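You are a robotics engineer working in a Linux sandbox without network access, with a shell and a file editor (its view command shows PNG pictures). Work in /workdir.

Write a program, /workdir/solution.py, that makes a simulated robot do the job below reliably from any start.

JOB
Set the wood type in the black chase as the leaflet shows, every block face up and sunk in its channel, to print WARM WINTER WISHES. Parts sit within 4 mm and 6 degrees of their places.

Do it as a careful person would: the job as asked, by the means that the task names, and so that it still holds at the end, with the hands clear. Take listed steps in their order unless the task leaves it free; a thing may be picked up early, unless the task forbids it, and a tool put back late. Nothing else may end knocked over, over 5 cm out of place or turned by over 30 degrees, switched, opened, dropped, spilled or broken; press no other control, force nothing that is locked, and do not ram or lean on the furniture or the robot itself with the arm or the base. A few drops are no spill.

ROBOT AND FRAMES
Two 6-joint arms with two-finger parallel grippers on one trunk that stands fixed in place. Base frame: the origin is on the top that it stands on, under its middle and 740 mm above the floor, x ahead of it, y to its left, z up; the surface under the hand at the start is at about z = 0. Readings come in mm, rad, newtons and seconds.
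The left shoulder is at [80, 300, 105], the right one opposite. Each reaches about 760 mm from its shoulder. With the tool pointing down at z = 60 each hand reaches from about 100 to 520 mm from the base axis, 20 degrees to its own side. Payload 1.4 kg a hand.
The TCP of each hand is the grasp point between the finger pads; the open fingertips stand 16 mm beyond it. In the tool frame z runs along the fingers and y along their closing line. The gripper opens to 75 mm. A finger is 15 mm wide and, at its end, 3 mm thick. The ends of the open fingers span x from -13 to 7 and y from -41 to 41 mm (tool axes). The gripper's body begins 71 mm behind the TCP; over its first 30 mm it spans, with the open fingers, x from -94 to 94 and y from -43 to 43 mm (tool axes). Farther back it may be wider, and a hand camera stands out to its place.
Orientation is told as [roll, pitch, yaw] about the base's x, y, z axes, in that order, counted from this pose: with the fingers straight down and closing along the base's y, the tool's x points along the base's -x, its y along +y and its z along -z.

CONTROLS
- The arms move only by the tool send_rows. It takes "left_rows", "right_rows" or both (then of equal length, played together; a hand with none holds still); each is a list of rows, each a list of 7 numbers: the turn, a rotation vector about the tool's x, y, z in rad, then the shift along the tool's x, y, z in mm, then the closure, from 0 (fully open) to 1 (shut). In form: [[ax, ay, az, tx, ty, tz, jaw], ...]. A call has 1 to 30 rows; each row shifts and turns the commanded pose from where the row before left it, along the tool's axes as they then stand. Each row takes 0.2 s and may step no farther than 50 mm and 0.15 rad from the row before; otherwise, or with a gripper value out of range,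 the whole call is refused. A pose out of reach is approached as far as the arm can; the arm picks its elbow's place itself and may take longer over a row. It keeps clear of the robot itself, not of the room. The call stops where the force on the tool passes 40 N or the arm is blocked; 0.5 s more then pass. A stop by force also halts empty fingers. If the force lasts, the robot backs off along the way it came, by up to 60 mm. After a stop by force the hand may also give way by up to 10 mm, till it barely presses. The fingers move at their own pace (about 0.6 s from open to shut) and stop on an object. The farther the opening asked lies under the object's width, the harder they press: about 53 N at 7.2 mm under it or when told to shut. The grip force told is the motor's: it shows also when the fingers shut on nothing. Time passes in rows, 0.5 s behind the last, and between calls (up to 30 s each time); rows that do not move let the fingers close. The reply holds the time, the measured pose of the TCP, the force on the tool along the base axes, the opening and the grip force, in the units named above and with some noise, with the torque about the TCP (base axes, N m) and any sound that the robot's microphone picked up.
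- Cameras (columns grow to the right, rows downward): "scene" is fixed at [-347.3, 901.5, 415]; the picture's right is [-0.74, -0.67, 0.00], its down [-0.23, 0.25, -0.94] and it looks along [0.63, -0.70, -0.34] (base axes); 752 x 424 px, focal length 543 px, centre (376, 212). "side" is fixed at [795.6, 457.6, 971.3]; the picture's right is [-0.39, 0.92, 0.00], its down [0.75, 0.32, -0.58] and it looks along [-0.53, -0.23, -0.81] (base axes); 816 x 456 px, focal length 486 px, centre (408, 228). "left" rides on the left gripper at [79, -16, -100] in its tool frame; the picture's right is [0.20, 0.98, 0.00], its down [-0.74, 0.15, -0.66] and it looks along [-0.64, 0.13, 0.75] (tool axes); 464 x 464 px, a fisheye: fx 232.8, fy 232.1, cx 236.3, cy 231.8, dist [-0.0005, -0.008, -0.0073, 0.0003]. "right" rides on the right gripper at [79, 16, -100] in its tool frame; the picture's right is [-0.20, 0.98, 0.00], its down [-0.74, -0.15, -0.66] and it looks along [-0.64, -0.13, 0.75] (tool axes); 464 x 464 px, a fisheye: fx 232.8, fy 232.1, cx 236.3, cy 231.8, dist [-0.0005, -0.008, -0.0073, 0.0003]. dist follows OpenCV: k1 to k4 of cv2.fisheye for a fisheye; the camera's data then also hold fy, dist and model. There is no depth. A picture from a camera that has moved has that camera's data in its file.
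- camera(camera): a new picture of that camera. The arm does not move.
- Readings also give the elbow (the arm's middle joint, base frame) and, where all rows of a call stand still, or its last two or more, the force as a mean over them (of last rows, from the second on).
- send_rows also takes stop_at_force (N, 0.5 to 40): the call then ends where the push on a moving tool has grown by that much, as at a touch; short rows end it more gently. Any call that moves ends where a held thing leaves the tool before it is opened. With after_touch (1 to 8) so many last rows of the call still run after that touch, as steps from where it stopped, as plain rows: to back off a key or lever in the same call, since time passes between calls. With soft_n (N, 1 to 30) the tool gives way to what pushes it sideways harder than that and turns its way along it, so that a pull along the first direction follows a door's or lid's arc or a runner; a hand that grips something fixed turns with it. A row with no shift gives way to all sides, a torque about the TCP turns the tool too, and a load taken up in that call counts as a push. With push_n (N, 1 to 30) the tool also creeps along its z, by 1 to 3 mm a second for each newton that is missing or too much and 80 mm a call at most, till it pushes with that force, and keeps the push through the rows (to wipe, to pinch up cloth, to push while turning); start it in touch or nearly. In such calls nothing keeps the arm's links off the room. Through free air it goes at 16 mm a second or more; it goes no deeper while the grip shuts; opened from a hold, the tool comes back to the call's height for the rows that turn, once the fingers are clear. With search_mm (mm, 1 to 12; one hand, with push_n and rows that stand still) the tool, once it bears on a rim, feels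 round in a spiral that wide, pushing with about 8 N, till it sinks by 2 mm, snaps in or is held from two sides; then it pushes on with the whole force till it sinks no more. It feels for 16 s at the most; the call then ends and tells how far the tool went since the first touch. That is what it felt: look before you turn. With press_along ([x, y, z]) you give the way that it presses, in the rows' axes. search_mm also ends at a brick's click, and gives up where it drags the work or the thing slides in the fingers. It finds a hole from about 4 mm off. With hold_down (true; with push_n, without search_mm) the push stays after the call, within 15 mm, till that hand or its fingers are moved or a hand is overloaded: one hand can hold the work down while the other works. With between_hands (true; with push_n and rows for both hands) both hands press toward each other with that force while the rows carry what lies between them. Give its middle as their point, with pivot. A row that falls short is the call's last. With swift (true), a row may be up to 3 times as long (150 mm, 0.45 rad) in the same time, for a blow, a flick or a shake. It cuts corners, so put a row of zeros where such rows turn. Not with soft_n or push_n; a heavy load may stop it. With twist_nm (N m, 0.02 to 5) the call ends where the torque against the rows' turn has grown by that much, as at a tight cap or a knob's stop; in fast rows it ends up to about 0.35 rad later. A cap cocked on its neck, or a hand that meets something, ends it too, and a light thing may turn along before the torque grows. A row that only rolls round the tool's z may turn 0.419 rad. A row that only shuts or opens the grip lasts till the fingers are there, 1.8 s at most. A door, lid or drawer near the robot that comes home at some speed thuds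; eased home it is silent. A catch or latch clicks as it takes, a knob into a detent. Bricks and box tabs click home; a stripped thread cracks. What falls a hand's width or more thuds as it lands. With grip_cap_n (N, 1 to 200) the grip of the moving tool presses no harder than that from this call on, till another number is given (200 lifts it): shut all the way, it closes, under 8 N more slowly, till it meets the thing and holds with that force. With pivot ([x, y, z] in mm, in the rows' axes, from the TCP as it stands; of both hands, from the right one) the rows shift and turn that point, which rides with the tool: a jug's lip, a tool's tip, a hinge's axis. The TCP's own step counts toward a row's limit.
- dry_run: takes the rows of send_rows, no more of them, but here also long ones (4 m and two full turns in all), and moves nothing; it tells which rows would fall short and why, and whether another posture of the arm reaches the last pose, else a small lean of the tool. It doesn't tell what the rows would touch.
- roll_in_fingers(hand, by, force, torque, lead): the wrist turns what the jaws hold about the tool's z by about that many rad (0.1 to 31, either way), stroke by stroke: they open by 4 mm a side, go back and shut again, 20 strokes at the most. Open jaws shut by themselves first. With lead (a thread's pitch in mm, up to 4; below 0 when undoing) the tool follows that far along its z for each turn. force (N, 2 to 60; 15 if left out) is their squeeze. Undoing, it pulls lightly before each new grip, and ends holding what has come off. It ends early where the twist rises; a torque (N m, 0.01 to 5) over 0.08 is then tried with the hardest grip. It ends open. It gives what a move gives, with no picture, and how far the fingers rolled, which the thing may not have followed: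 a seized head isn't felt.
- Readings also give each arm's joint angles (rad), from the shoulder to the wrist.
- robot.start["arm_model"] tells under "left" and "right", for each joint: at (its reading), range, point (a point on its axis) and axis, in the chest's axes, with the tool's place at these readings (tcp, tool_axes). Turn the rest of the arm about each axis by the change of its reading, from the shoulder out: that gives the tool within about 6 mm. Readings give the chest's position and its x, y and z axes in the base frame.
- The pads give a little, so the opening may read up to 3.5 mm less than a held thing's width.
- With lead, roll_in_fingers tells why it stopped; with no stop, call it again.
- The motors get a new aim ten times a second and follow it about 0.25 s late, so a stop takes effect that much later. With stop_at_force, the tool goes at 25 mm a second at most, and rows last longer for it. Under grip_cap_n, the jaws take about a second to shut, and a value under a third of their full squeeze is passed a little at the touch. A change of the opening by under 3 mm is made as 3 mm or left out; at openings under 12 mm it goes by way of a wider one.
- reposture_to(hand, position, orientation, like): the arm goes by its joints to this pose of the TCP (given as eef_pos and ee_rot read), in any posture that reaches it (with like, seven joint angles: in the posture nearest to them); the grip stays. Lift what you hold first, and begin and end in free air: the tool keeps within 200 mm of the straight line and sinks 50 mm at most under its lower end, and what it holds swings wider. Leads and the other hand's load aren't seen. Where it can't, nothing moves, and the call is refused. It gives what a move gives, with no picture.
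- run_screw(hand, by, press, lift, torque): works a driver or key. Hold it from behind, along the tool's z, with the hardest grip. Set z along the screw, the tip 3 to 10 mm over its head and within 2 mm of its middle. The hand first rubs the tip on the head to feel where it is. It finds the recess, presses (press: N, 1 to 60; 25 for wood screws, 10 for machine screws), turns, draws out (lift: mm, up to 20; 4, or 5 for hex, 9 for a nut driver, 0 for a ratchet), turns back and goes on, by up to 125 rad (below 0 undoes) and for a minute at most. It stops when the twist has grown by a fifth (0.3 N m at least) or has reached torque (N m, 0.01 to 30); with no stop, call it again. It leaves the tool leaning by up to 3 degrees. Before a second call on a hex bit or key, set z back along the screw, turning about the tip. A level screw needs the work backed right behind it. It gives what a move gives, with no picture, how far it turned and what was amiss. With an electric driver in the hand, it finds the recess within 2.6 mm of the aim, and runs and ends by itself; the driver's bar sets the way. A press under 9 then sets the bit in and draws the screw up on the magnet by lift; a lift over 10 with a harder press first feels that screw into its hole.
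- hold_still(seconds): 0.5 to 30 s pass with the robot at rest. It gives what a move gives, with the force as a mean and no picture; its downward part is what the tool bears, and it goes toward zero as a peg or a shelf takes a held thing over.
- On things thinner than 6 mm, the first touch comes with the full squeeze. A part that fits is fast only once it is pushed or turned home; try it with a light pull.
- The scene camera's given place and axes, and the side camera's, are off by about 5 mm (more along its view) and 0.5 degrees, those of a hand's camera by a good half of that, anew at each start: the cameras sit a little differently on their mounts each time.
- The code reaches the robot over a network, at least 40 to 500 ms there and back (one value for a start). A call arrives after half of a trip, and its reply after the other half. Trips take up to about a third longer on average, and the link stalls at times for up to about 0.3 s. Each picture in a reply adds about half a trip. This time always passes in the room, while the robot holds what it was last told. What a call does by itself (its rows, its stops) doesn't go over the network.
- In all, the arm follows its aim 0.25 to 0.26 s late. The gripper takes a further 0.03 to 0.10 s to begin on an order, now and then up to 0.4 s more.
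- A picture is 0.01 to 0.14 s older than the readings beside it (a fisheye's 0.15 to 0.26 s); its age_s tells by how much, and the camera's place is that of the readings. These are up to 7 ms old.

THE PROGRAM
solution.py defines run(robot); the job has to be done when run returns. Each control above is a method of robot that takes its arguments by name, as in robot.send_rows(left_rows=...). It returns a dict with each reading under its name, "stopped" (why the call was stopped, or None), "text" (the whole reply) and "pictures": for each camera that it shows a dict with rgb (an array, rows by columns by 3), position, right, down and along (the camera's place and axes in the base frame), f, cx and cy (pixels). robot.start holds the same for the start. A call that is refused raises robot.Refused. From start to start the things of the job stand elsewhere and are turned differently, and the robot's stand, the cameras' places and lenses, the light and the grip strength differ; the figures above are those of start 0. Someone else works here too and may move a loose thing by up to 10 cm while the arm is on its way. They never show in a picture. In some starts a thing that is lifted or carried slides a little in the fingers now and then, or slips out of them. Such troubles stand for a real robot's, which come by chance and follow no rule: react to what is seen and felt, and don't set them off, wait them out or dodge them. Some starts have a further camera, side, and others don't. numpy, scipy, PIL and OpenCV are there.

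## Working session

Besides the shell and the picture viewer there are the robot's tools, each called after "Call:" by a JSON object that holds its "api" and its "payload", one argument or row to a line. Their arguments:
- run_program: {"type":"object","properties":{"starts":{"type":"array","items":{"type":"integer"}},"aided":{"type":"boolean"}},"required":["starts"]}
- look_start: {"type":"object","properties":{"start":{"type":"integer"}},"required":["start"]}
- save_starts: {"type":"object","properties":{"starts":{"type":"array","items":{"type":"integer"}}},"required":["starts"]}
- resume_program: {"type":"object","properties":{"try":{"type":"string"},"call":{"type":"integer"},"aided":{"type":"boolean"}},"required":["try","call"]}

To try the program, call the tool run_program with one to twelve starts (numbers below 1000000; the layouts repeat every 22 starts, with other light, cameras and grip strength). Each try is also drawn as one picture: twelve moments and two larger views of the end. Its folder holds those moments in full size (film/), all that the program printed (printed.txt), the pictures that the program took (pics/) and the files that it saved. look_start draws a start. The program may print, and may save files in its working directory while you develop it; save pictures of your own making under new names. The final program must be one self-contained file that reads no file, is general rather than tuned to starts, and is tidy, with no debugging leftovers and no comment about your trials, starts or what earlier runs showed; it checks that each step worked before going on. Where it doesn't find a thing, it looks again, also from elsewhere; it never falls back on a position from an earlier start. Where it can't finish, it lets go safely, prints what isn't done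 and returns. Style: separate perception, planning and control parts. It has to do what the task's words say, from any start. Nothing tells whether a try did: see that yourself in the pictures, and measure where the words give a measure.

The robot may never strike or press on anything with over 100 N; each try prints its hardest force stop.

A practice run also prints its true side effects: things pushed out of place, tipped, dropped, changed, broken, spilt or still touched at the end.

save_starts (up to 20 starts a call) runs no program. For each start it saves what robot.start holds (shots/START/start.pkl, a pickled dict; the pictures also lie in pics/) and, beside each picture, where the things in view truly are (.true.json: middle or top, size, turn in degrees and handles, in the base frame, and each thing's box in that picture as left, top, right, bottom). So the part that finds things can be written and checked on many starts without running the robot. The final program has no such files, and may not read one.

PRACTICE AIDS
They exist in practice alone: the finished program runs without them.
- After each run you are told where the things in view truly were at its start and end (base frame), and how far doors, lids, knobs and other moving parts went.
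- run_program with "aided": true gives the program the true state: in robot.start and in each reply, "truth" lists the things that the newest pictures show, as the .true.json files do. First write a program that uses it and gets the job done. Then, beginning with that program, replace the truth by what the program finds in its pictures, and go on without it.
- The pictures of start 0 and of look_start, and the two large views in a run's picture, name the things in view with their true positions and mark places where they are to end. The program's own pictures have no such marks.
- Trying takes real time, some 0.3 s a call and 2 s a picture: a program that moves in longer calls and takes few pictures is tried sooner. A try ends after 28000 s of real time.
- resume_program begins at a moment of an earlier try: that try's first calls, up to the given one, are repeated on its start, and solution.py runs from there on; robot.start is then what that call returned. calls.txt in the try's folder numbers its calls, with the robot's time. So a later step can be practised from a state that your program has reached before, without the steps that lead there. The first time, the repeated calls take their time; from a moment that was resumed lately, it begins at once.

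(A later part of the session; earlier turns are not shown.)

```bash
cd /workdir/src; cat b_glyphs.py | cut -c1-200 | head -14; cat d_fit.py e_edges.py f_calib.py
```

```text
# The type as seen from above: width, ink, and the outlines of the face as x, y, x, y, ...
TYPE_CASE = {
    "=": (190, GREEN, [np.add(((-7.20, 0), (0, 6.40), (7.20, 0), (0, -6.40)), (17.00 * k, 0)) for k in range(-5, 6)]),
    "*": (22, RED, [(0, 15.4, 2.6, 3.5, 10, 0, 2.6, -3.5, 0, -15.4, -2.6, -3.5, -10, 0, -2.6, 3.5)]),
    "A": (30, BLACK, [(-6.3, 15.5, 6.3, 15.5, 12.4, -9.5, 13.9, -9.5, 13.9, -15.5, 1.4, -15.5, 1.4, -9.5, 3.4, -9.5,
          2.8, -6, -2.2, -6, -2.6, -9.5, -0.6, -9.5, -0.6, -15.5, -13.9, -15.5, -13.9, -9.5, -12.6, -9.5), (0.5, 7,
          2.1, -1.5, -1.2, -1.5)]),
    "E": (26, BLACK, [(-12.2, 15.5, 12.2, 15.5, 12.2, 9.5, 10.2, 9.5, 10.2, -9.5, 12.2, -9.5, 12.2, -15.5, -12.2,
          -15.5, -12.2, -2.6, -4.4, -2.6, -4, -8.5, 0.2, -8.5, 0.2, -2.4, -3, -2, -3, 2.8, 0.2, 3.2, 0.2, 8.5, -4,
          8.5, -4.4, 3.6, -12.2, 3.6)]),
    "H": (31, BLACK, [(2.5, 2.7, 2.5, 9.5, 0.7, 9.5, 0.7, 15.5, 14.6, 15.5, 14.6, 9.5, 12.6, 9.5, 12.6, -9.5, 14.6,
          -9.5, 14.6, -15.5, 0.7, -15.5, 0.7, -9.5, 2.5, -9.5, 2.5, -3.2, -2.5, -3.2, -2.5, -9.5, -0.7, -9.5, -0.7,
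          -15.5, -14.6, -15.5, -14.6, -9.5, -12.6, -9.5, -12.6, 9.5, -14.6, 9.5, -14.6, 15.5, -0.7, 15.5, -0.7, 9.5,
          -2.5, 9.5, -2.5, 2.7)]),

# ======================================================================================
# Perception
# ======================================================================================

class Lens:
    """The fisheye of a hand camera."""

    def __init__(self, picture):
        self.focal = np.array([picture["f"], picture["fy"]])
        self.centre = np.array([picture["cx"], picture["cy"]])
        self.distortion = np.r_[np.asarray(picture["dist"])[::-1], 1.0]
        self.size = np.array(picture["rgb"].shape[1::-1])
        offsets = (np.stack(np.meshgrid(*map(np.arange, self.size)), -1) - self.centre) / self.focal
        angle = radius = norm(offsets, axis=-1, keepdims=True) + 1e-9
        for _ in range(5):
            angle = radius / np.polyval(self.distortion, angle ** 2)
        self.rays = np.concatenate([offsets * np.sin(angle) / radius, np.cos(angle)], -1)

    def project(self, points):
        radius = np.hypot(points[..., :1], points[..., 1:2]) + 1e-9
        angle = np.minimum(np.arctan2(radius, points[..., 2:]), 1.6)
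        return points[..., :2] * (angle * np.polyval(self.distortion, angle ** 2) / radius) * self.focal + self.centre


@dataclass(eq=False)
class View:
    """A picture of a hand camera."""
    side: str
    lens: Lens
    image: np.ndarray
    clear: np.ndarray  # 1 where the picture shows the room, 0 where it shows the hand
    joints: np.ndarray  # as read
    pose: np.ndarray  # of the camera, as well as it is known

    def pixels(self, points):
        return self.lens.project((points - self.pose[:3, 3]) @ self.pose[:3, :3])

    def shows(self, points):
        return sample(self.clear, self.pixels(points)) > 0.99


def sample(image, pixels, interpolation=cv2.INTER_LINEAR):
    """The image's values at these pixels; 0 outside it."""
    flat = np.float32(pixels).reshape(-1, 2)
    padded = np.pad(flat, ((0, 256 - len(flat) % 256), (0, 0))).reshape(-1, 256, 2)
    values = cv2.remap(image, padded, None, interpolation).reshape((-1,) + image.shape[2:])
    return values[:len(flat)].reshape(pixels.shape[:-1] + image.shape[2:])


def blur(image, sigma):
    return cv2.GaussianBlur(image, (0, 0), sigma) if sigma else image


# ---- Blocks: draw the block as the camera would see it, compare, and adjust its pose ----

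BACKDROP, END, FLANK, UNDERSIDE, SHOULDER, WALL, FACE = range(7)
FINE = 4  # drawing is done this much finer than the picture
SOFTNESS = 0.7  # of the pictures, in pixels
SHADOW_WIDTH = {True: 10.0, False: 4.0}  # of the soft edges of shadows in mm, on the table and under the hand
CAREFUL = (2.5, 2.5, 1.5, 1.5, 1.5, 0.7, 0.7, 0.7, 0, 0, 0)  # added blur, round by round


class Sort:
    """One kind of block. Its frame: origin in the middle, x along the line, y to the letter's head, z face up."""

    def __init__(self, name):
        self.name = name
        self.width, ink, outlines = TYPE_CASE[name]
        self.is_border = name == "="
        self.depth = BORDER_DEPTH if self.is_border else LINE_DEPTH
        self.half = np.array([self.width, self.depth, TYPE_HEIGHT]) / 2
        self.outlines = [np.reshape(outline, (-1, 2)) for outline in outlines]
        self.glyph = [spaced(np.insert(outline, 2, self.half[Z], 1), 9, closed=True) for outline in self.outlines]
        foot = self.half * [(1, 1, -1), (-1, 1, -1), (-1, -1, -1), (1, -1, -1)]
        top = foot + (0, 0, TYPE_HEIGHT - RELIEF)
        self.corners = np.vstack([foot, foot * (1, 1, -1)])
        faces = [(UNDERSIDE, (0, 0, -1), foot), (SHOULDER, (0, 0, 1), top)]
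        for i, normal in enumerate([(0, 1, 0), (-1, 0, 0), (0, -1, 0), (1, 0, 0)]):
            faces.append((END if i % 2 else FLANK, normal, [top[i], top[i - 3], foot[i - 3], foot[i]]))
        self.faces = [(part, np.array(normal), spaced(corners, 9, closed=True)) for part, normal, corners in faces]
        self.colours = np.array([TABLE_GREY, SHADED_WOOD, SHADED_WOOD, PALE_WOOD, PALE_WOOD, SHADED_WOOD, ink])

    def draw(self, lens, pose, corner, size):
        """How much of each pixel of a window each part of the block covers; the pose is in the camera's frame."""
        def trace(points):
            return np.int32(np.round(((lens.project(carry(pose, points)) - corner + 0.5) * FINE - 0.5) * 8))

        eye = inv(pose)[:3, 3]
        parts = np.zeros(size[::-1] * FINE, np.uint8)
        for part, normal, outline in self.faces:
            if normal @ (eye - outline[0]) > 0:
                cv2.fillPoly(parts, [trace(outline)], part, shift=3)
        if eye[Z] > self.half[Z]:
            ends = [(trace(outline - (0, 0, RELIEF)), trace(outline)) for outline in self.glyph]
            for level in (0, 0.25, 0.5, 0.75, 1):
                layer = [np.int32(low + (high - low) * level) for low, high in ends]
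                cv2.fillPoly(parts, layer, FACE if level == 1 else WALL, shift=3)
        cover = [cv2.resize(cv2.compare(parts, part, cv2.CMP_EQ), tuple(size), interpolation=cv2.INTER_AREA)
                 for part in range(len(self.colours))]
        return np.dstack(cover) / np.float32(255)


SORTS = {name: Sort(name) for name in TYPE_CASE}


@dataclass
class Sighting:
    """A thing's pose in the frame of a camera."""
    view: View
    relative: np.ndarray
    covariance: np.ndarray  # of a step in the thing's frame
    misfit: float
    sort: Sort = None
    share: float = 1.0  # how much of the thing the picture shows

    @property
    def pose(self):
        return self.view.pose @ self.relative


def compare_block(view, sort, relative, softening, on_table):
    """The block as drawn, in the colours and shade that fit best, and its difference from the picture.

    Off the table only its top is drawn, among whatever colours the picture shows round that.
    """
    outline = view.lens.project(carry(relative, np.vstack([face[2] for face in sort.faces])))
    margin = 4 + 2 * softening if on_table else 7 + 3 * softening
    corner = np.clip(outline.min(0) - margin, 0, view.lens.size).astype(int)
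    size = np.clip(outline.max(0) + margin + 1, 0, view.lens.size).astype(int) - corner
    if size.min() < 8:
        return None
    window = np.s_[corner[1]:corner[1] + size[1], corner[0]:corner[0] + size[0]]
    cover = blur(sort.draw(view.lens, relative, corner, size), np.hypot(SOFTNESS, softening))
    image, clear = blur(view.image[window], softening), blur(view.clear[window], softening) > 0.9
    wanted, ground = cover[..., BACKDROP] < 0.98, 0
    if not on_table:
        around = cover[..., :SHOULDER].sum(-1, keepdims=True)
        outside = np.float32(around > 0.97) * clear[..., None]
        near = blur(outside, 1 + softening)
        ground = around * blur(image * outside, 1 + softening) / (near[..., None] + 1e-6)
        wanted, clear = around[..., 0] < 0.9, clear & ((around[..., 0] < 0.03) | (near > 0.005))
        cover[..., :SHOULDER] = 0
    used, image = wanted & clear, image - ground
    if used.sum() < 60:
        return None
    weight, shade = np.float32(used), np.ones(used.shape + (1,), np.float32)
    reach = max(SHADOW_WIDTH[on_table] * view.lens.focal[0] / norm(relative[:3, 3]), 4 * softening)
    for _ in range(2):
        basis = (cover * shade)[used]
        weighted = basis.T * weight[used]
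        colours = np.linalg.solve(weighted @ basis + 2 * np.eye(len(sort.colours)),
                                  weighted @ image[used] + 2 * sort.colours)
        flat = cover @ np.float32(colours)
        shade = ((blur(weight * (flat * image).sum(-1), reach) + 1e-3)
                 / (blur(weight * (flat * flat).sum(-1), reach) + 1e-3))[..., None]
        contrast = norm(colours[SHOULDER]) * 0.7
        difference = (flat * shade - image) / contrast
        weight = np.float32(used / (1 + (difference ** 2).sum(-1) / 0.15 ** 2))
    oddness = norm(chroma(colours) - chroma(sort.colours), axis=1)[[SHOULDER, FACE]].max()
    dullness = max(0.0, 0.7 * ink_contrast(sort.colours) - ink_contrast(colours))
    misfit = np.sqrt((difference[used] ** 2).sum(-1).mean()) + dullness + max(0.0, oddness - 0.12)
    drawn = (flat * shade + ground) / contrast
    return drawn, difference, weight, view.lens.rays[window], misfit, used.sum() / wanted.sum()


def ink_contrast(colours):
    return norm(colours[SHOULDER] - colours[FACE]) / norm(colours[SHOULDER])


def chroma(colours):
    return colours / np.maximum(colours.sum(-1, keepdims=True), 1e-3)


def fit_block(view, sort, guess, leeway, on_table=True, rounds=CAREFUL):
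    """Sighting of a block near a guessed pose, from which it may differ by the leeway (a step in its own frame)."""
    start = relative = inv(view.pose) @ guess
    prior = np.diag(1 / np.square(leeway))
    for softening in rounds:
        compared = compare_block(view, sort, relative, softening, on_table)
        if compared is None:
            return None
        drawn, difference, weight, rays, misfit, share = compared
        used = weight > 0
        eye, rays = inv(relative)[:3, 3], rays[used] @ relative[:3, :3]
        high = sort.half - (0, 0, RELIEF / 2)
        points = np.clip(eye + rays * box_crossing(eye, rays, -sort.half, high)[0][:, None], -sort.half, high)
        flow = pixel_flow(view.lens, relative, points)
        down, right = (slope[used][..., None] for slope in np.gradient(drawn, axis=(0, 1)))
        jacobian = -(right * flow[:, None, 0] + down * flow[:, None, 1]).reshape(-1, 6)
        weighted = jacobian.T * np.repeat(weight[used], 3) / 0.15 ** 2 / (3 + 8 * softening ** 2)
        information = weighted @ jacobian
        pull = weighted @ difference[used].ravel() + prior @ to_step(inv(start) @ relative)
        relative = relative @ to_pose(-np.linalg.solve(information + prior, pull))
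    return Sighting(view, relative, inv(information + prior / 100), misfit, sort, share)


def pixel_flow(lens, relative, points):
    """How the pixels of a thing's points move with a step of the thing: an array of points x 2 x 6."""
    seen = carry(relative, points)
    pixels = lens.project(seen)
    flow = np.stack([(lens.project(seen + 0.01 * axis) - pixels) / 0.01 for axis in relative[:3, :3].T], -1)
    return np.concatenate([flow, np.cross(points[:, None], flow)], -1)


# ---- The chase and the fingers: slide their known edges onto the picture's ----

DARKER, LESS_WARM, LESS_RED = (-1 / 3, -1 / 3, -1 / 3), (-1, 0, 1), (-1, 1, 0)
BRIGHTER, UNSEEN = (1 / 3, 1 / 3, 1 / 3), (0, 0, 0)


class Edges:
    """Points on straight edges, with the change of colour that is met on stepping outward over each."""

    def __init__(self, segments, spacing):
        """A segment: start, end, outward direction, change where the wall under it shows, change where it does not."""
        rows = []
        for start, end, *rest in segments:
            start, end = np.array(start, float), np.array(end, float)
            count = max(2, round(norm(end - start) / spacing))
            rows += [(start + (end - start) * (i + 0.5) / count, (end - start) / norm(end - start), *rest)
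                     for i in range(count)]
        self.points, self.along, self.outward, self.onto_wall, self.onto_ground = (
            np.array(column, float) for column in zip(*rows))

    def find(self, view, relative, reach, blockers):
        """Which points are found, at which pixels, the outward directions there, and how many were looked for."""
        eye = inv(relative)[:3, 3]
        pixels, ahead, outside = (view.lens.project(carry(relative, self.points + step))
                                  for step in (0, self.along, self.outward))
        along = (ahead - pixels) / norm(ahead - pixels, axis=1, keepdims=True)
        across = along[:, ::-1] * (-1, 1)
        across *= np.sign(((outside - pixels) * across).sum(1, keepdims=True))
        wall_shows = ((eye - self.points) * self.outward).sum(1, keepdims=True) > 0.15 * abs(eye[Z])
        for pose, half in blockers:
            wall_shows |= box_distance(self.points + 4 * self.outward, pose, half)[:, None] < 0
        change = np.where(wall_shows, self.onto_wall, self.onto_ground)
        steps = np.arange(-reach - 1, reach + 1.1, 0.5)
        strip = (pixels[:, None, None] + across[:, None, None] * steps[:, None, None]
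                 + along[:, None, None] * np.array([-1, 0, 1])[:, None])
        sought = change.any(1) & (sample(view.clear, strip).min((1, 2)) > 0.99)
        for pose, half in blockers:
            ends = carry(inv(pose), np.vstack([self.points - self.outward, eye]))
            enter, leave = box_crossing(ends[:-1], ends[-1] - ends[:-1], -half, half)
            sought &= (enter > leave) | (leave < 0)
        profile = np.einsum("psc,pc->ps", sample(view.image, strip, cv2.INTER_CUBIC).mean(2), change)
        slope = cv2.GaussianBlur(profile[:, 2:] - profile[:, :-2], (5, 1), 1)
        peak = slope.argmax(1)
        inner = np.clip(peak, 1, slope.shape[1] - 2)
        before, top, after = (slope[np.arange(len(peak)), inner + k] for k in (-1, 0, 1))
        offset = steps[inner + 1] + 0.25 * (before - after) / np.minimum(before - 2 * top + after, -1e-9)
        found = sought & (peak == inner) & (top > 0.015)
        return found, (pixels + across * offset[:, None])[found], across[found], sought.sum()

    def fit(self, view, guess, leeway, reaches, blockers=()):
        """Sighting near a guessed pose in the camera's frame. Blockers are boxes in the thing's frame."""
        relative, prior = guess, np.diag(1 / np.square(leeway))
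        for reach in reaches:
            found, pixels, across, sought = self.find(view, relative, reach, blockers)
            if found.sum() < 20:
                return None
            for _ in range(4):
                error = ((view.lens.project(carry(relative, self.points[found])) - pixels) * across).sum(1)
                jacobian = np.einsum("pk,pkj->pj", across, pixel_flow(view.lens, relative, self.points[found]))
                weighted = jacobian.T / ((reach / 6) ** 2 + error ** 2)
                information = weighted @ jacobian
                pull = weighted @ error + prior @ to_step(inv(guess) @ relative)
                relative = relative @ to_pose(-np.linalg.solve(information + prior, pull))
        return Sighting(view, relative, inv(information + prior / 100), 1 - (np.abs(error) < 0.8).sum() / sought,
                        share=sought / len(self.points))


def chase_edges():
    segments = []
    (length, breadth), end = CHASE_OUTSIDE, CHASE_INSIDE[Y]
    near, far, half = RED_MARK
    for sign in (1, -1):
        for low, high in RAILS:
            segments += [((x, 10 - end, 0), (x, end - 10, 0), (out, 0, 0), DARKER, LESS_WARM)
                         for x, out in ((sign * low, -sign), (sign * high, sign))]
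            segments += [((x, y, 0), (x + sign * 7, y, 0), (0, np.sign(y), 0), LESS_WARM, LESS_WARM)
                         for x in (sign * (low + 3), sign * (high - 10)) for y in (end, -end)]
        segments += [((near + 2, sign * half, 0), (far - 2, sign * half, 0), (0, sign, 0), LESS_RED, LESS_RED),
                     ((10 - length, sign * breadth, 0), (length - 10, sign * breadth, 0), (0, sign, 0), UNSEEN, BRIGHTER)]
    segments += [((x, 5 - half, 0), (x, half - 5, 0), (out, 0, 0), LESS_RED, LESS_RED) for x, out in ((near, -1), (far, 1))]
    return Edges(segments, 6)


def finger_points(points, opening):
    """A finger's points in the tool's frame, for either finger."""
    return [np.add(points, (0, opening / 2, 0)) * (1, sign, 1) for sign in (1, -1)]


def finger_edges():
    segments = []
    for line, outward in ((FINGER_BACK, 1), (FINGER_HEEL, -1)):
        for points, sign in zip(finger_points(line, FULL_OPENING), (1, -1)):
            segments += [(a, b, (0, sign * outward, 0), BRIGHTER, BRIGHTER) for a, b in zip(points, points[1:])]
    return Edges(segments, 2.5)


CHASE_EDGES, FINGER_EDGES = chase_edges(), finger_edges()


def sight_chase(view, guess, blocks=(), leeway=(1, 1, 0.7, 0.003, 0.003, 0.003), reaches=(9, 6, 4, 3)):
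    """Sighting of the chase near a guessed pose, or None."""
    blockers = [(inv(guess) @ block.pose, block.sort.half + 1.5) for block in blocks]
    found = CHASE_EDGES.fit(view, inv(view.pose) @ guess, leeway, reaches, blockers)
    return found if found and found.misfit < 0.25 and found.share > 0.15 else None


def sight_fingers(views, mount):
    """Sighting of the open fingers, which alone stay put through the pictures of a hand."""
    image = np.float32(np.percentile([view.image for view in views], 70, axis=0))
    still = View(views[0].side, views[0].lens, image, np.ones_like(views[0].clear), None, mount)
    found = FINGER_EDGES.fit(still, inv(mount), (3, 3, 4, 0.005, 0.005, 0.005), (9, 6, 4, 3, 2))
    return found if found and found.misfit < 0.3 else None


# ---- What the readings mean: each arm's errors, found from the things that its camera sees ----

class ArmModel:
    """Where a hand and its camera truly are for given joint readings."""

    BASE, OFFSETS, MOUNT = slice(0, 6), slice(6, 12), slice(12, 18)
    LEEWAY = np.r_[(6.0,) * 3, (0.015,) * 3, (0.015,) * 3, (0.04,) * 3, (2.0, 2.0, 4.0), (0.005,) * 3]

    def __init__(self, side, picture, tool):
        self.side = side
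        self.chain = Chain(1 if side == "left" else -1)
        self.lens = Lens(picture)
        self.told_mount = inv(tool) @ told_pose(picture)
        self.fingers = None  # their sighting
        self.set_errors(np.zeros(len(self.LEEWAY)))

    def set_errors(self, errors):
        self.errors = errors
        self.base = shift(*self.chain.root) @ to_pose(errors[self.BASE]) @ shift(*-self.chain.root)
        self.offsets = errors[self.OFFSETS]
        self.mount = self.told_mount @ to_pose(errors[self.MOUNT])

    def tool(self, joints):
        return self.base @ self.chain.tool(joints + self.offsets)

    def camera(self, joints):
        return self.tool(joints) @ self.mount

    def joints(self, tool):
        return self.chain.joints(inv(self.base) @ tool) - self.offsets

    def twists(self, joints):
        return adjoint(self.base) @ self.chain.twists(joints + self.offsets)

    def error_twists(self, joints):
        """Per error (columns), the step of the base frame that it gives the camera."""
        return np.hstack([adjoint(self.base @ shift(*self.chain.root)), self.twists(joints),
                          adjoint(self.camera(joints))])

    def view(self, picture, opening):
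        joints = self.chain.joints(told_pose(picture) @ inv(self.told_mount))
        return View(self.side, self.lens, np.float32(picture["rgb"]) / 255, self.clear_of_hand(opening), joints,
                    self.camera(joints))

    def clear_of_hand(self, opening, for_held=False):
        """1 for the pixels in which neither the hand nor the lens's rim hides the room, or a thing between the fingers."""
        rays = self.lens.rays @ self.mount[:3, :3].T
        hidden = np.uint8((self.lens.rays[..., Z] < 0.495) | (-rays[..., X] > 1.55 * rays[..., Z]))
        for finger in finger_points(FINGER_BACK + FINGER_HEEL + FINGER_REST, opening):
            if not for_held or self.mount[1, 3] * np.sign(finger[:, Y].mean()) > opening / 2 + 2:
                outline = self.lens.project(carry(inv(self.mount), finger))
                cv2.fillConvexPoly(hidden, cv2.convexHull(np.int32(outline.round())), 1)
        rim = 5 if self.fingers else 15
        return np.float32(1 - cv2.dilate(hidden, cv2.getStructuringElement(cv2.MORPH_ELLIPSE, (rim, rim))))


def told_pose(picture):
    pose = shift(*picture["position"])
    pose[:3, :3] = Rotation.from_matrix(np.transpose([picture[axis] for axis in ("right", "down", "along")])).as_matrix()
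    return pose


def calibrate(models, landmarks):
    """Adjust the arms' errors and the places of things that lie flat till they agree with all sightings."""
    count = len(ArmModel.LEEWAY)
    span = {side: slice(i * count, (i + 1) * count) for i, side in enumerate(models)}
    first = count * len(models)
    prior = np.r_[np.tile(ArmModel.LEEWAY, len(models)), np.tile((1e3, 1e3, 10), len(landmarks))] ** -2.0
    for tolerance in (1e4, 300, 30, 15, 15):
        errors = np.concatenate([model.errors for model in models.values()] + [np.zeros(3 * len(landmarks))])
        information, pull = np.diag(prior), prior * errors
        equations = []
        for side, model in models.items():
            if model.fingers:
                jacobian = np.zeros((6, len(prior)))
                jacobian[:, span[side]][:, model.MOUNT] = -adjoint(model.mount)
                equations.append((jacobian, to_step(inv(model.mount @ model.fingers.relative)), model.fingers.covariance))
        for i, landmark in enumerate(landmarks):
            inward = adjoint(inv(landmark.pose))
            for sighting in landmark.sightings:
                model, joints = models[sighting.view.side], sighting.view.joints
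                twists = inward @ model.error_twists(joints)
                jacobian = np.zeros((6, len(prior)))
                jacobian[:, span[model.side]] = -twists
                jacobian[:, first + 3 * i:first + 3 * i + 3] = np.eye(6)[:, [0, 1, 5]]
                play = twists[:, model.OFFSETS] * 0.002
                noise = 5 * sighting.covariance + play @ play.T + np.diag([0.05] * 3 + [0] * 3)
                equations.append((jacobian, to_step(inv(model.camera(joints) @ sighting.relative) @ landmark.pose), noise))
        for jacobian, error, noise in equations:
            weight = inv(noise)
            weight /= 1 + error @ weight @ error / tolerance
            information += jacobian.T @ weight @ jacobian
            pull += jacobian.T @ weight @ error
        step = -np.linalg.solve(information, pull)
        for side, model in models.items():
            model.set_errors(model.errors + step[span[side]])
        for landmark, (x, y, angle) in zip(landmarks, step[first:].reshape(-1, 3)):
            landmark.pose = landmark.pose @ shift(x, y) @ turn(Z, angle)
```

```bash
cd /workdir/src; cat g_search.py h_bench.py
```

```text
# ---- Searching a picture for the chase, the leaflet and blocks ----

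def in_sight(view_pose, points, boxes):
    """Whether no box stands between the camera and the points."""
    free = np.ones(points.shape[:-1], bool)
    for pose, half in boxes:
        local = (points - pose[:3, 3]) @ pose[:3, :3]
        enter, leave = box_crossing(local, (inv(pose) @ view_pose)[:3, 3] - local, -half, half)
        free &= (enter > leave) | (leave < 0) | (enter > 1)
    return free


class Overhead:
    """A picture as if taken from straight above a level plane; rows run along x, columns along y."""

    def __init__(self, view, height, pitch, radius, boxes=()):
        self.view, self.height, self.pitch = view, height, pitch
        steps = np.arange(-radius, radius, pitch)
        self.points = np.stack(np.broadcast_arrays(view.pose[0, 3] + steps[:, None], view.pose[1, 3] + steps, height), -1)
        pixels = view.pixels(self.points)
        self.known = (sample(view.clear, pixels) > 0.99) & (np.hypot(steps[:, None], steps) < radius)
        self.known[self.known] = in_sight(view.pose, self.points[self.known], boxes)
        self.image = sample(blur(view.image, 0.6), pixels) + 0.02
        self.grey = self.bare = self.woody = np.zeros_like(self.known)
        self.contrast = np.zeros_like(self.image)
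        grey = self.known & (norm(chroma(self.image) - chroma(np.array(TABLE_GREY)), axis=-1) < 0.06)
        if grey.sum() > 100:
            table = np.median(self.image[grey], axis=0)
            light = self.image.sum(-1) / table.sum()
            self.woody = self.known & (contrast_to(table * light[..., None], self.image)[..., 1] > 0.2) & (light > 0.3)
            self.grey = (self.known & (norm(chroma(self.image) - chroma(table), axis=-1) < 0.035) & (light > 0.5)
                         & (light < 1.45))
            self.bare = self.grey & (blur(np.float32(self.woody), 8 / pitch) < 0.02)
            weight = np.float32(self.bare)
            light = (blur(weight * light, 25 / pitch) + 0.02) / (blur(weight, 25 / pitch) + 0.02)
            self.contrast = contrast_to(table * light[..., None], self.image) * self.known[..., None]

    def on_table(self, pose, half):
        """Whether the table's grey lies round a box."""
        ring = carry(pose, spaced((half + 16) * [(1, 1, 0), (-1, 1, 0), (-1, -1, 0), (1, -1, 0)], 6, closed=True))
        grey, known = (sample(np.float32(mask), self.cells(ring)).sum() for mask in (self.grey, self.known))
        return grey > 0.55 * known

    def cells(self, points):
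        """Column and row of points of the plane."""
        return (points[..., :2] - self.points[0, 0, :2])[..., ::-1] / self.pitch

    def stencil(self, radius):
        """Offsets, in the plane, of the cells of a square template."""
        cells = int(radius / self.pitch)
        return np.stack(np.meshgrid(*[np.arange(-cells, cells + 1) * self.pitch] * 2, indexing="ij"), -1)


def contrast_to(ground, colours):
    """How much brighter, yellower and redder than the ground colours are."""
    return np.float32((np.divide(colours, ground) - 1) @ np.array([[0.33, 0, 1], [0.33, 1.5, -1], [0.33, -1.5, 0]]))


def search_chase(view):
    """The best sighting of the chase anywhere in a picture, or None."""
    plan = Overhead(view, CHASE_TOP, 3, 480)
    warm, red = np.clip(plan.contrast[..., 1] / 0.5, 0, 1), np.clip(plan.contrast[..., 2] / 0.4 - 1, 0, 1)
    warm = np.float32((warm - 0.3) * plan.known)
    guesses = []
    for angle in np.radians(np.arange(-24, 25, 3)):
        x, y = np.moveaxis(plan.stencil(160) @ turn(Z, angle)[:2, :2], -1, 0)
        inside = (np.abs(x) < CHASE_OUTSIDE[X]) & (np.abs(y) < CHASE_OUTSIDE[Y])
        rails = sum((np.abs(x) > low) & (np.abs(x) < high) for low, high in RAILS) * (np.abs(y) < CHASE_INSIDE[Y])
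        mark = (x > RED_MARK[0]) & (x < RED_MARK[1]) & (np.abs(y) < RED_MARK[2])
        score = (cv2.filter2D(warm, -1, np.float32(rails - 0.3 * inside), borderType=cv2.BORDER_CONSTANT)
                 + cv2.filter2D(red, -1, np.float32(3 * mark), borderType=cv2.BORDER_CONSTANT))
        guesses.append((score.max(), angle, plan.points.reshape(-1, 3)[score.argmax()]))
    _, angle, place = max(guesses, key=lambda guess: guess[0])
    spacing = RAILS[1][0] - RAILS[0][0]
    found = [sight_chase(view, shift(*place) @ turn(Z, angle) @ shift(k * spacing), leeway=(15,) * 3 + (0.07,) * 3,
                         reaches=(14, 12, 9, 6, 4, 3)) for k in (-1, 0, 1)]
    return min((sighting for sighting in found if sighting and sighting.share > 0.4 and sighting.misfit < 0.15),
               key=lambda sighting: sighting.misfit, default=None)


def search_leaflet(views, chase):
    """The pose of the leaflet behind the chase, from the white margin at its foot and sides, or None."""
    sheet, rim = turn(Y, LEAFLET_LEAN), 4
    across, up = np.linspace(-0.95, 0.95, 24) * LEAFLET_HALF_WIDTH, np.linspace(6, 110, 12)
    inner = [carry(sheet, [(0, y, rim) for y in across] + [(0, s * (LEAFLET_HALF_WIDTH - rim), z) for s in (1, -1) for z in up])]
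    outer = [[(-rim, y, 0) for y in across], carry(sheet, [(0, s * (LEAFLET_HALF_WIDTH + rim), z) for s in (1, -1) for z in up])]
    points = np.vstack(inner + outer)
    whiteness = [np.float32(np.log(view.image.min(-1) + 0.02)) for view in views]
    best = np.array([CHASE_OUTSIDE[X] + 45, 0, 0])
    for reach in ((45, 80, 0.15), (8, 12, 0.03)):
        trials = best + np.stack(np.meshgrid(*[np.linspace(-r, r, 19) for r in reach]), -1).reshape(-1, 3)
        poses = levelled(chase, 0) @ shift(trials[:, 0], trials[:, 1]) @ turn(Z, trials[:, 2])
        placed = carry(poses, points).reshape(len(trials), 2, -1, 3)
        step, count = 0, 0
        for view, white in zip(views, whiteness):
            pixels = view.pixels(placed)
            seen = sample(view.clear, pixels).min(1) > 0.99
            step = step + seen * np.clip(-np.diff(sample(white, pixels), axis=1)[:, 0] / 0.3, -1, 1)
            count = count + seen
        score = (step / (count + 0.5)).mean(1)
        best = trials[score.argmax()]
    return poses[score.argmax()] if score.max() > 0.4 else None


class LetterStencils:
    """The letters and the star at all headings, as they stand out from the table in an Overhead, at several slants."""

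    PITCH, CELLS, REACH = 2.0, 17, 12  # a cell's size; in cells, half a stencil and how far round it is tried
    HEIGHT, EYE, SLANTS = TYPE_HEIGHT - 1, 200.0, np.array([0.1, 0.35, 0.6, 0.85, 1.1])

    def __init__(self):
        self.kinds = [(sort, angle) for sort in SORTS.values() if not sort.is_border for angle in
                      np.radians(np.arange(0, 180 if sort.name in EITHER_WAY_UP + NEARLY_EITHER_WAY_UP else 360, 12))]
        self.stencils = [np.array([self.draw(sort, angle, slant).ravel() for sort, angle in self.kinds])
                         for slant in self.SLANTS]

    def project(self, points):
        return points[..., 1::-1] * (self.EYE / self.PITCH) / -points[..., 2:]

    def draw(self, sort, angle, slant):
        pose = shift(slant * self.EYE, 0, TYPE_HEIGHT / 2 - self.HEIGHT - self.EYE) @ turn(Z, angle)
        corner = np.array([0, slant * (self.EYE - self.HEIGHT / 2) / self.PITCH]) - self.CELLS
        cover = blur(sort.draw(self, pose, corner, np.full(2, 2 * self.CELLS + 1)), 0.7)
        stencil = cover @ contrast_to(TABLE_GREY, sort.colours) * 0.8
        return stencil - stencil.mean((0, 1)) * (1, 0, 0)

    def guesses(self, plan, wanted):
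        """For each place that looks like a block, the likeliest poses of each sort."""
        wood, groups = blur(np.float32(plan.woody & wanted), 8 / plan.pitch), []
        while wood.max() > 0.06 and len(groups) < 30:
            place = plan.points.reshape(-1, 3)[wood.argmax()]
            group = self.guesses_at(plan, place)
            wood[norm(plan.points - place, axis=-1) < 20] = 0
            if group and all(norm((group[0][1] - other[0][1])[:2, 3]) > 15 for other in groups):
                wood[box_distance(plan.points, group[0][1], group[0][0].half) < 22] = 0
                groups.append(group)
        return groups

    def guesses_at(self, plan, place):
        ray = place - plan.view.pose[:3, 3]
        level = np.abs(self.SLANTS - np.hypot(*ray[:2]) / -ray[Z]).argmin()
        frame = shift(*place) @ turn(Z, np.arctan2(ray[Y], ray[X]))
        steps = np.arange(-self.CELLS - self.REACH, self.CELLS + self.REACH + 1) * self.PITCH
        points = carry(frame, np.stack(np.broadcast_arrays(steps[:, None], steps, 0), -1))
        patches = np.lib.stride_tricks.sliding_window_view(sample(plan.contrast, plan.cells(points)),
                                                           (2 * self.CELLS + 1,) * 2 + (3,))
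        stencils = np.float32(self.stencils[level])
        score = 2 * patches.reshape(-1, stencils.shape[1]) @ stencils.T - (stencils ** 2).sum(1)
        if score.max() < 2:
            return []
        middles = points[self.CELLS:-self.CELLS, self.CELLS:-self.CELLS].reshape(-1, 3)
        middles = middles + frame[:3, X] * self.SLANTS[level] * self.HEIGHT / 2 - (0, 0, self.HEIGHT - TYPE_HEIGHT / 2)
        score[norm(middles - middles[score.max(1).argmax()], axis=1) > 14] = -np.inf
        group = []
        for kind in np.argsort(-score.max(0)):
            sort, angle = self.kinds[kind]
            pose = shift(*middles[score[:, kind].argmax()]) @ turn(Z, heading(frame) + angle)
            tried = [other for other_sort, other in group if other_sort is sort]
            if len(tried) < 2 and all(pose[:3, X] @ other[:3, X] < 0.8 for other in tried):
                group.append((sort, pose))
        return group[:8]


STENCILS = LetterStencils()


def greenness(colours):
    """1 for the diamonds' green, 0 for wood, ink and table."""
    return np.clip((chroma(colours) @ (-1, 1, 0) - 0.04) / 0.05, 0, 1)


def border_guesses(plan, wanted):
    """For each row of green diamonds, the pose of a border."""
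    green = (greenness(plan.image) > 0.5) & wanted & plan.known & (blur(np.float32(plan.woody), 2) > 0.03)
    count, labels = cv2.connectedComponents(cv2.dilate(np.uint8(green), np.ones((6, 6))))
    groups = []
    for label in range(1, count):
        points = plan.points[(labels == label) & green][:, :2]
        if len(points) > 30:
            middle = points.mean(0)
            along = np.linalg.svd(points - middle, full_matrices=False)[2][0]
            phase = np.angle(np.exp(2j * np.pi * ((points - middle) @ along) / DIAMOND_PITCH).sum())
            pose = (shift(*middle + along * phase / (2 * np.pi) * DIAMOND_PITCH, TYPE_HEIGHT / 2)
                    @ turn(Z, np.arctan2(along[1], along[0])))
            groups.append([(SORTS["="], count_diamonds(plan.view, pose)[0])])
    return groups


def count_diamonds(view, pose):
    """A border's pose moved by whole diamonds to where its row ends, and whether an end shows."""
    places, shifts = np.arange(-12, 13), np.array(sorted(range(-6, 7), key=abs))
    points = carry(pose, [(place * DIAMOND_PITCH, 0, TYPE_HEIGHT / 2) for place in places])
    steep = (points - view.pose[:3, 3]) @ -pose[:3, Z] > 0.45 * norm(points - view.pose[:3, 3], axis=1)
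    present = (greenness(sample(blur(view.image, 1), view.pixels(points))) - 0.5) * view.shows(points) * steep
    score = np.where(np.abs(places - shifts[:, None]) <= 5, 1, -1) @ present - 0.03 * np.abs(shifts)
    return pose @ shift(shifts[score.argmax()] * DIAMOND_PITCH), np.diff(np.sort(score)[-2:])[0] > 0.6


FINE_FIT, GOOD_FIT, POOR_FIT, SHADED_FIT = 0.1, 0.15, 0.22, 0.28
LYING = (5, 5, 4, 0.03, 0.03, 0.15)  # leeway for a block that lies flat


def identify(view, guesses, on_table=True):
    """The sighting that fits best of these sorts and poses, or None, and whether it leaves no doubt of the sort."""
    found = []
    for rounds, keep in (((2.0, 1.5, 1.0), 4), ((0.7, 0), 4)):
        found = [fit_block(view, sort, pose, LYING, on_table, rounds) for sort, pose in guesses]
        found = sorted((sighting for sighting in found if sighting), key=lambda sighting: sighting.misfit)[:keep]
        guesses = [(sighting.sort, sighting.pose) for sighting in found]
    if not found or found[0].misfit > 1.5 * POOR_FIT:
        return None, False
    best = sight_block(view, found[0].sort, found[0].pose, on_table)
    if best is None:
        return None, False
    rival = min((other.misfit for other in found if other.sort is not best.sort), default=1)
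    enough = count_diamonds(view, best.pose)[1] if best.sort.is_border else best.share > 0.7
    return best, best.misfit < GOOD_FIT and enough and rival > 1.25 * best.misfit


def mistaken(sighting):
    """Whether a block on the table is of another sort than it was sighted as."""
    view, place = sighting.view, sighting.pose[:3, 3]
    plan = Overhead(view, STENCILS.HEIGHT, 2, 1.3 * (view.pose[2, 3] - STENCILS.HEIGHT))
    guesses = [] if sighting.sort.is_border else STENCILS.guesses_at(plan, np.r_[place[:2], STENCILS.HEIGHT])
    rival, sure = identify(view, guesses)
    return (rival is not None and rival.sort is not sighting.sort and box_distance(place, rival.pose, rival.sort.half) < 0
            and (sure or rival.misfit < 0.8 * sighting.misfit))


def sight_block(view, sort, guess, on_table=True, leeway=LYING):
    """Sighting of a block of this sort near a guessed pose, the right way up if that is a close call, or None."""
    found = fit_block(view, sort, guess, leeway, on_table)
    if found and sort.is_border:
        found = fit_block(view, sort, count_diamonds(view, found.pose)[0], leeway, on_table, (0.7, 0, 0))
    if found and on_table and sort.name in NEARLY_EITHER_WAY_UP:
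        other = fit_block(view, sort, found.pose @ turn(Z, np.pi), leeway, on_table, (0.7, 0, 0))
        found = other if other and other.misfit < 0.97 * found.misfit else found
    return found if found and found.misfit < (POOR_FIT if on_table else SHADED_FIT) and found.share > 0.3 else None


def sight_loosely(view, sort, guess, leeway, slips):
    """Sighting of a block off the table, or None.

    It is taken to lean as guessed, unless another lean, or a slip by one of these steps, fits clearly better.
    """
    steady = sight_block(view, sort, guess, False, np.multiply(leeway, (1, 1, 1, 0.04, 0.04, 1)))
    poses = [guess]
    if steady is None or steady.misfit > GOOD_FIT:
        trials = [fit_block(view, sort, guess @ to_pose(np.array(slip, float)), leeway, False, CAREFUL[:6]) for slip in slips]
        poses += [trial.pose for trial in sorted(filter(None, trials), key=lambda trial: trial.misfit)[:2]]
    found = [steady] + [sight_block(view, sort, pose, False, leeway) for pose in poses]
    return min(filter(None, found), key=lambda trial: trial.misfit * (0.85 if trial is steady else 1), default=None)


def halfway_in_depth(sighting, expected):
    """A sighted pose, moved a little toward the expected one along the line of sight, which a picture tells least well."""
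    ray = (sighting.pose - sighting.view.pose)[:3, 3] / norm(sighting.relative[:3, 3])
    return shift(*ray * np.clip((expected - sighting.pose)[:3, 3] @ ray / 2, -2, 2)) @ sighting.pose


def face_guesses(view, sort, height, wanted):
    """Level poses at which the face of a block of this sort may lie, at about this height; wanted tells where to look."""
    plan = Overhead(view, height, 1.5, 1.3 * (view.pose[2, 3] - height))
    face = np.zeros(np.int32(sort.half[1::-1] * 8), np.float32)
    cv2.fillPoly(face, [np.int32((outline + sort.half[:2]) * 4) for outline in sort.outlines], 1)
    face, light, known = blur(face, 4), np.log(plan.image[..., 0] + plan.image[..., 1]), np.float32(plan.known)
    best, angles = np.zeros(light.shape), np.zeros(light.shape)
    for angle in np.arange(0, np.pi * (1 if sort.name in EITHER_WAY_UP else 2), 3.5 / norm(sort.half[:2])):
        local = plan.stencil(norm(sort.half[:2])) @ turn(Z, angle)[:2, :2]
        inside = np.float32((np.abs(local) < sort.half[:2] - 0.7).all(-1))
        ink = sample(face, (local + sort.half[:2]) * 4)
        ink = (ink - np.average(ink, weights=inside)) * inside
        count, total, squares, match = (cv2.filter2D(image * known, -1, kernel, borderType=cv2.BORDER_CONSTANT) for
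                                        image, kernel in ((1, inside), (light, inside), (light ** 2, inside), (light, ink)))
        spread = np.maximum(squares - total ** 2 / np.maximum(count, 1), 0) + 0.01 * inside.sum()
        score = -match / np.sqrt(spread) / norm(ink) * (count > 0.9 * inside.sum())
        best, angles = np.maximum(best, score), np.where(score > best, angle, angles)
    best, guesses = best * wanted(plan.points), []
    while best.max() > 0.35 and len(guesses) < 5:
        place = plan.points.reshape(-1, 3)[best.argmax()]
        guesses.append(shift(*place) @ turn(Z, angles.flat[best.argmax()]) @ shift(z=-sort.half[Z]))
        best[norm(plan.points - place, axis=-1) < 8] = 0
    return guesses


# ---- What is known of the bench ----

IN_CHASE = (4, 2, 4, 0.08, 0.08, 0.08)  # leeway for a block that has been set
ASKEW = (6, 6, 6, 0.3, 0.3, 0.2)  # and for one that has fallen
SLIPS_IN_CHASE = ([(along, 0, 0, 0, 0, 0) for along in (4, -4, 8, -8)]
                  + [(0, way * 2, 6, way * 0.3, 0, 0) for way in (1, -1)] + [(0, 0, 6, 0, way * 0.3, 0) for way in (1, -1)]
                  + [(0, 0, 6, 0, way * 0.06, 0) for way in (1, -1)] + [(0, 0, CHANNEL_DEPTH, 0, 0, 0)])


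@dataclass(eq=False)
class Thing:
    """The chase or a block, with the sightings of it since it last moved."""
    pose: np.ndarray
    sort: Sort = None
    sure: bool = True  # of its sort
    sightings: list = field(default_factory=list)
    failures: Counter = field(default_factory=Counter)  # of the grips tried on it

    @property
    def box(self):
        return self.pose, self.sort.half


class Slot:
    """The place of one block in the form. A line is set from its -y end, each block against the one before."""

    def __init__(self, channel, index, before):
        self.x, self.channel_end, line = channel
        widths = [SORTS[name].width for name in line]
        self.sort, self.before, self.closes_line = SORTS[line[index]], before, index == len(line) - 1
        self.packed = sum(widths[:index]) + widths[index] / 2 - self.channel_end
        self.slack = 2 * self.channel_end - sum(widths)
        self.spread = self.packed + self.slack * (index + 1) / (len(line) + 1)
        self.name = f"{line[index]} of {line}" if len(line) > 1 else f"{'far' if self.x > 0 else 'near'} border"
        self.block = None

    def pose(self, y=None):
        """In the chase's frame, of the block sunk in its channel."""
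        return shift(self.x, self.spread if y is None else y, TYPE_HEIGHT / 2 - CHANNEL_DEPTH) @ turn(Z, -np.pi / 2)

    def holds(self, pose, leniency=1.0):
        """Whether a block at this pose in the chase's frame is sunk here, face up and the right way round."""
        offset = inv(self.pose()) @ pose
        misses = np.abs(np.r_[offset[:3, 3], offset[2, :2]])
        right_way = offset[0, X] > 0 or self.sort.name in EITHER_WAY_UP + NEARLY_EITHER_WAY_UP
        allowed = np.array([10, 2.8, 3.3, min(0.2, 3 / self.sort.half[X]), 0.14]) * leniency
        return right_way and offset[2, Z] > 0 and (misses < allowed).all()


def slots_of(step):
    slots = []
    for channel in step:
        for index in range(len(channel[2])):
            slots.append(Slot(channel, index, slots[-1] if index else None))
    return slots


def box_between(frame, *spans):
    low, high = np.transpose(spans)
    return frame @ shift(*(low + high) / 2), (high - low) / 2


FOOT_BOXES = [box_between(np.eye(4), *spans) for spans in FEET]


def leaflet_boxes(pose, doubt):
    half_width = LEAFLET_HALF_WIDTH + doubt
    return [box_between(pose @ turn(Y, LEAFLET_LEAN), (-2 - doubt / 3, 6), (-half_width, half_width), (0, LEAFLET_LENGTH)),
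            box_between(pose, (95, LEAFLET_FOOTING), (60 - half_width, half_width - 60), (0, 170))]


STEEP = 0.95  # the greatest slant from which a block is told for sure


def well_seen(cameras, lens, clear, points, slant=STEEP, boxes=()):
    """Per camera pose, whether it shows the surroundings of each point from steeply enough above."""
    inner = cv2.erode(clear, np.ones((31, 31)), borderValue=0)
    seen = np.zeros(cameras.shape[:-2] + (len(points),), bool)
    for camera, row in zip(cameras.reshape(-1, 4, 4), seen.reshape(-1, len(points))):
        rays = points - camera[:3, 3]
        row[:] = np.hypot(rays[:, X], rays[:, Y]) < -slant * rays[:, Z]
        if row.any():
            row[row] = sample(inner, lens.project(rays[row] @ camera[:3, :3])) > 0.99
        if row.any():
            row[row] = in_sight(camera, points[row], boxes)
    return seen


class Bench:
    """The chase, the furniture and the blocks, and which parts of the top still need a look."""

    CELL = 20.0

    def __init__(self, sighting):
        self.chase = Thing(levelled(sighting.pose, CHASE_TOP), sightings=[sighting])
        self.leaflet = None
        self.blocks = []
        self.steps = [slots_of(step) for step in STEPS]
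        self.slots = sum(self.steps, [])
        self.furnish()
        steps = [np.arange(low, high, self.CELL) for low, high in WORKPLACE]
        cells = carry(self.chase.pose, np.stack(np.meshgrid(*steps, 0), -1).reshape(-1, 3))
        self.cells = cells[cells[:, X] > 0] * (1, 1, 0) + (0, 0, STENCILS.HEIGHT)
        self.doubt = np.ones(len(self.cells))
        self.bare = np.zeros(len(self.cells), bool)

    def furnish(self):
        floor = levelled(self.chase.pose, 0)
        own = (floor @ shift(CHASE_OUTSIDE[X] + 35), 50) if self.leaflet is None else (self.leaflet, 3)
        self.furniture = (leaflet_boxes(*own) + leaflet_boxes(floor @ shift(*NEXT_LEAFLET) @ turn(Z, np.pi), 12)
                          + [box_between(floor, x, y, (0, height)) for x, y, height in NEXT_THINGS]
                          + FOOT_BOXES)

    @property
    def chase_box(self):
        return self.chase.pose @ shift(z=-CHASE_TOP / 2), np.r_[CHASE_OUTSIDE, CHASE_TOP / 2]

    @property
    def loose(self):
        fast = [slot.block for slot in self.slots]
        return [block for block in self.blocks if block not in fast]

    @property
    def strays(self):
        """The blocks that lie on the chase and are not set."""
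        return [block for block in self.loose if self.over_chase(block.pose[:3, 3], 8)]

    def missing(self):
        """The sorts that the form needs and that have not been found."""
        return (Counter(slot.sort for slot in self.slots)
                - Counter(block.sort for block in self.blocks if block.sure))

    def over_chase(self, points, margin=0.0):
        return box_distance(points, self.chase.pose, np.r_[CHASE_OUTSIDE, 1e3]) < margin

    def measure_chase(self, view, held=None):
        """The chase's pose as this picture shows it, or else as it was; what lies in it is moved along."""
        found = sight_chase(view, self.chase.pose, self.blocks) or search_chase(view)
        if found is None:
            return self.chase.pose
        pose = levelled(found.pose, CHASE_TOP)
        for block in self.blocks:
            if block is not held and self.over_chase(block.pose[:3, 3]):
                block.pose = pose @ inv(self.chase.pose) @ block.pose
        self.chase.pose = pose
        return found.pose

    def measure_in_chase(self, view, block, chase):
        """Bring a block on the chase up to date; chase is its pose in this picture. False if the block is not seen."""
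        found = sight_loosely(view, block.sort, chase @ inv(self.chase.pose) @ block.pose, IN_CHASE, SLIPS_IN_CHASE)
        if found:
            block.pose = self.chase.pose @ inv(chase) @ found.pose
        return found is not None

    def seat(self, slot, y=None):
        """A slot's block can only lie sunk and straight, within its line's slack; by default about where it was seen."""
        place = inv(self.chase.pose) @ slot.block.pose
        y = np.clip(place[1, 3] if y is None else y, slot.packed, slot.packed + slot.slack)
        slot.block.pose = self.chase.pose @ slot.pose(y) @ turn(Z, np.pi * (place[1, X] > 0))

    def study_chase(self, view):
        """Look for missing blocks that lie on the chase or lean on it."""
        def vacant(points):
            gaps = [norm((points - block.pose[:3, 3])[..., :2], axis=-1) for block in self.strays]
            return self.over_chase(points, 25) & (np.min(gaps + [np.full(points.shape[:-1], np.inf)], 0) > 15)

        for sort in self.missing():
            found = [sight_block(view, sort, guess, False, ASKEW) for height in (30, 42)
                     for guess in face_guesses(view, sort, height, vacant)]
            for sighting in sorted(filter(None, found), key=lambda sighting: sighting.misfit):
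                if sighting.misfit < GOOD_FIT and all(box_distance(sighting.pose[:3, 3], *block.box) > 5 for block in self.blocks):
                    self.blocks.append(Thing(sighting.pose, sort))
                    break

    def lose(self, block):
        """The block is not where it was: forget it, and look round there."""
        self.blocks.remove(block)
        self.suspect(block.pose[:3, 3], 130 + block.sort.half[X])

    def suspect(self, place, radius):
        near = norm((self.cells - place)[:, :2], axis=1) < radius
        self.doubt[near], self.bare[near] = 1, False

    def study(self, view, measured=None):
        """Bring the blocks on the table up to date with a picture; one may have been measured in it already."""
        screens = self.furniture + ([(measured.pose, measured.sort.half + 3)] if measured else [])
        plan = Overhead(view, STENCILS.HEIGHT, 2, 1.2 * (view.pose[2, 3] - STENCILS.HEIGHT), screens)
        for block in self.loose:
            if block is not measured and not self.over_chase(block.pose[:3, 3]):
                self.review(block, plan, screens)
        workplace = box_distance(plan.points, *box_between(self.chase.pose, *WORKPLACE, (-50, 50))) < 0
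        wanted = workplace & ~self.over_chase(plan.points, 12) & (plan.points[..., X] > 0)
        for pose, half in self.furniture + [block.box for block in self.blocks if block.sure]:
            wanted &= self.beside(view, plan.points, pose, half)
        for guesses in border_guesses(plan, wanted):
            self.add(plan, *identify(view, guesses))
        for block in self.blocks:
            if block.sort.is_border:
                wanted &= self.beside(view, plan.points, *block.box)
        for guesses in STENCILS.guesses(plan, wanted):
            self.add(plan, *identify(view, guesses))
        self.tick_off(plan)

    @staticmethod
    def beside(view, points, pose, half):
        """Whether the camera's rays through these points miss a box and its surroundings."""
        eye = view.pose[:3, 3]
        return in_sight(view.pose, eye + (points - eye) * (eye[Z] / (eye[Z] - points[..., Z:])), [(pose, half + 5)])

    def review(self, block, plan, screens):
        """Measure a known block anew if the picture shows it well, and forget it if it is gone."""
        view, outline = plan.view, carry(block.pose, block.sort.corners[4:] * (0.6, 1, 1))
        ray = block.pose[:3, 3] - view.pose[:3, 3]
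        if norm(ray[:2]) > -ray[Z] or not (view.shows(outline) & in_sight(view.pose, outline, screens)).all():
            return
        found = sight_block(view, block.sort, block.pose) if block.sure else None
        if found and found.misfit > FINE_FIT and mistaken(found):
            self.blocks.remove(block)
        elif found and found.misfit < GOOD_FIT + 0.03:
            if norm((found.pose - block.pose)[:2, 3]) > 8:
                block.sightings = []
            block.pose = levelled(found.pose, TYPE_HEIGHT / 2)
            block.sightings.append(found)
        elif not block.sure:
            self.blocks.remove(block)
        elif sample(np.float32(plan.bare), plan.cells(outline)).sum() > 1.5:
            self.lose(block)

    def add(self, plan, sighting, sure):
        if sighting is None or not plan.on_table(sighting.pose, sighting.sort.half):
            return
        block = Thing(levelled(sighting.pose, TYPE_HEIGHT / 2), sighting.sort, sure, [sighting])
        points = carry(block.pose, spaced(block.sort.half * [(-0.8, 0, 0), (0.8, 0, 0)], 8))
        same = [other for other in self.blocks if box_distance(points, *other.box).min() < 4]
        if not any(other.sure for other in same):
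            self.blocks = [other for other in self.blocks if other not in same] + [block]

    def tick_off(self, plan):
        view, cells = plan.view, plan.cells(self.cells)
        bare = sample(cv2.erode(np.float32(plan.bare), np.ones((9, 9))), cells) > 0.99
        self.doubt[well_seen(view.pose, view.lens, view.clear, self.cells)] *= 0.3
        self.bare = bare | (self.bare & (sample(blur(np.float32(plan.woody), 3), cells) < 0.05))
        self.doubt[bare | self.over_chase(self.cells, 10)] = 0
        for block in self.blocks:
            self.doubt[box_distance(self.cells, *block.box) < 22] = 0 if block.sure else 1.5
```

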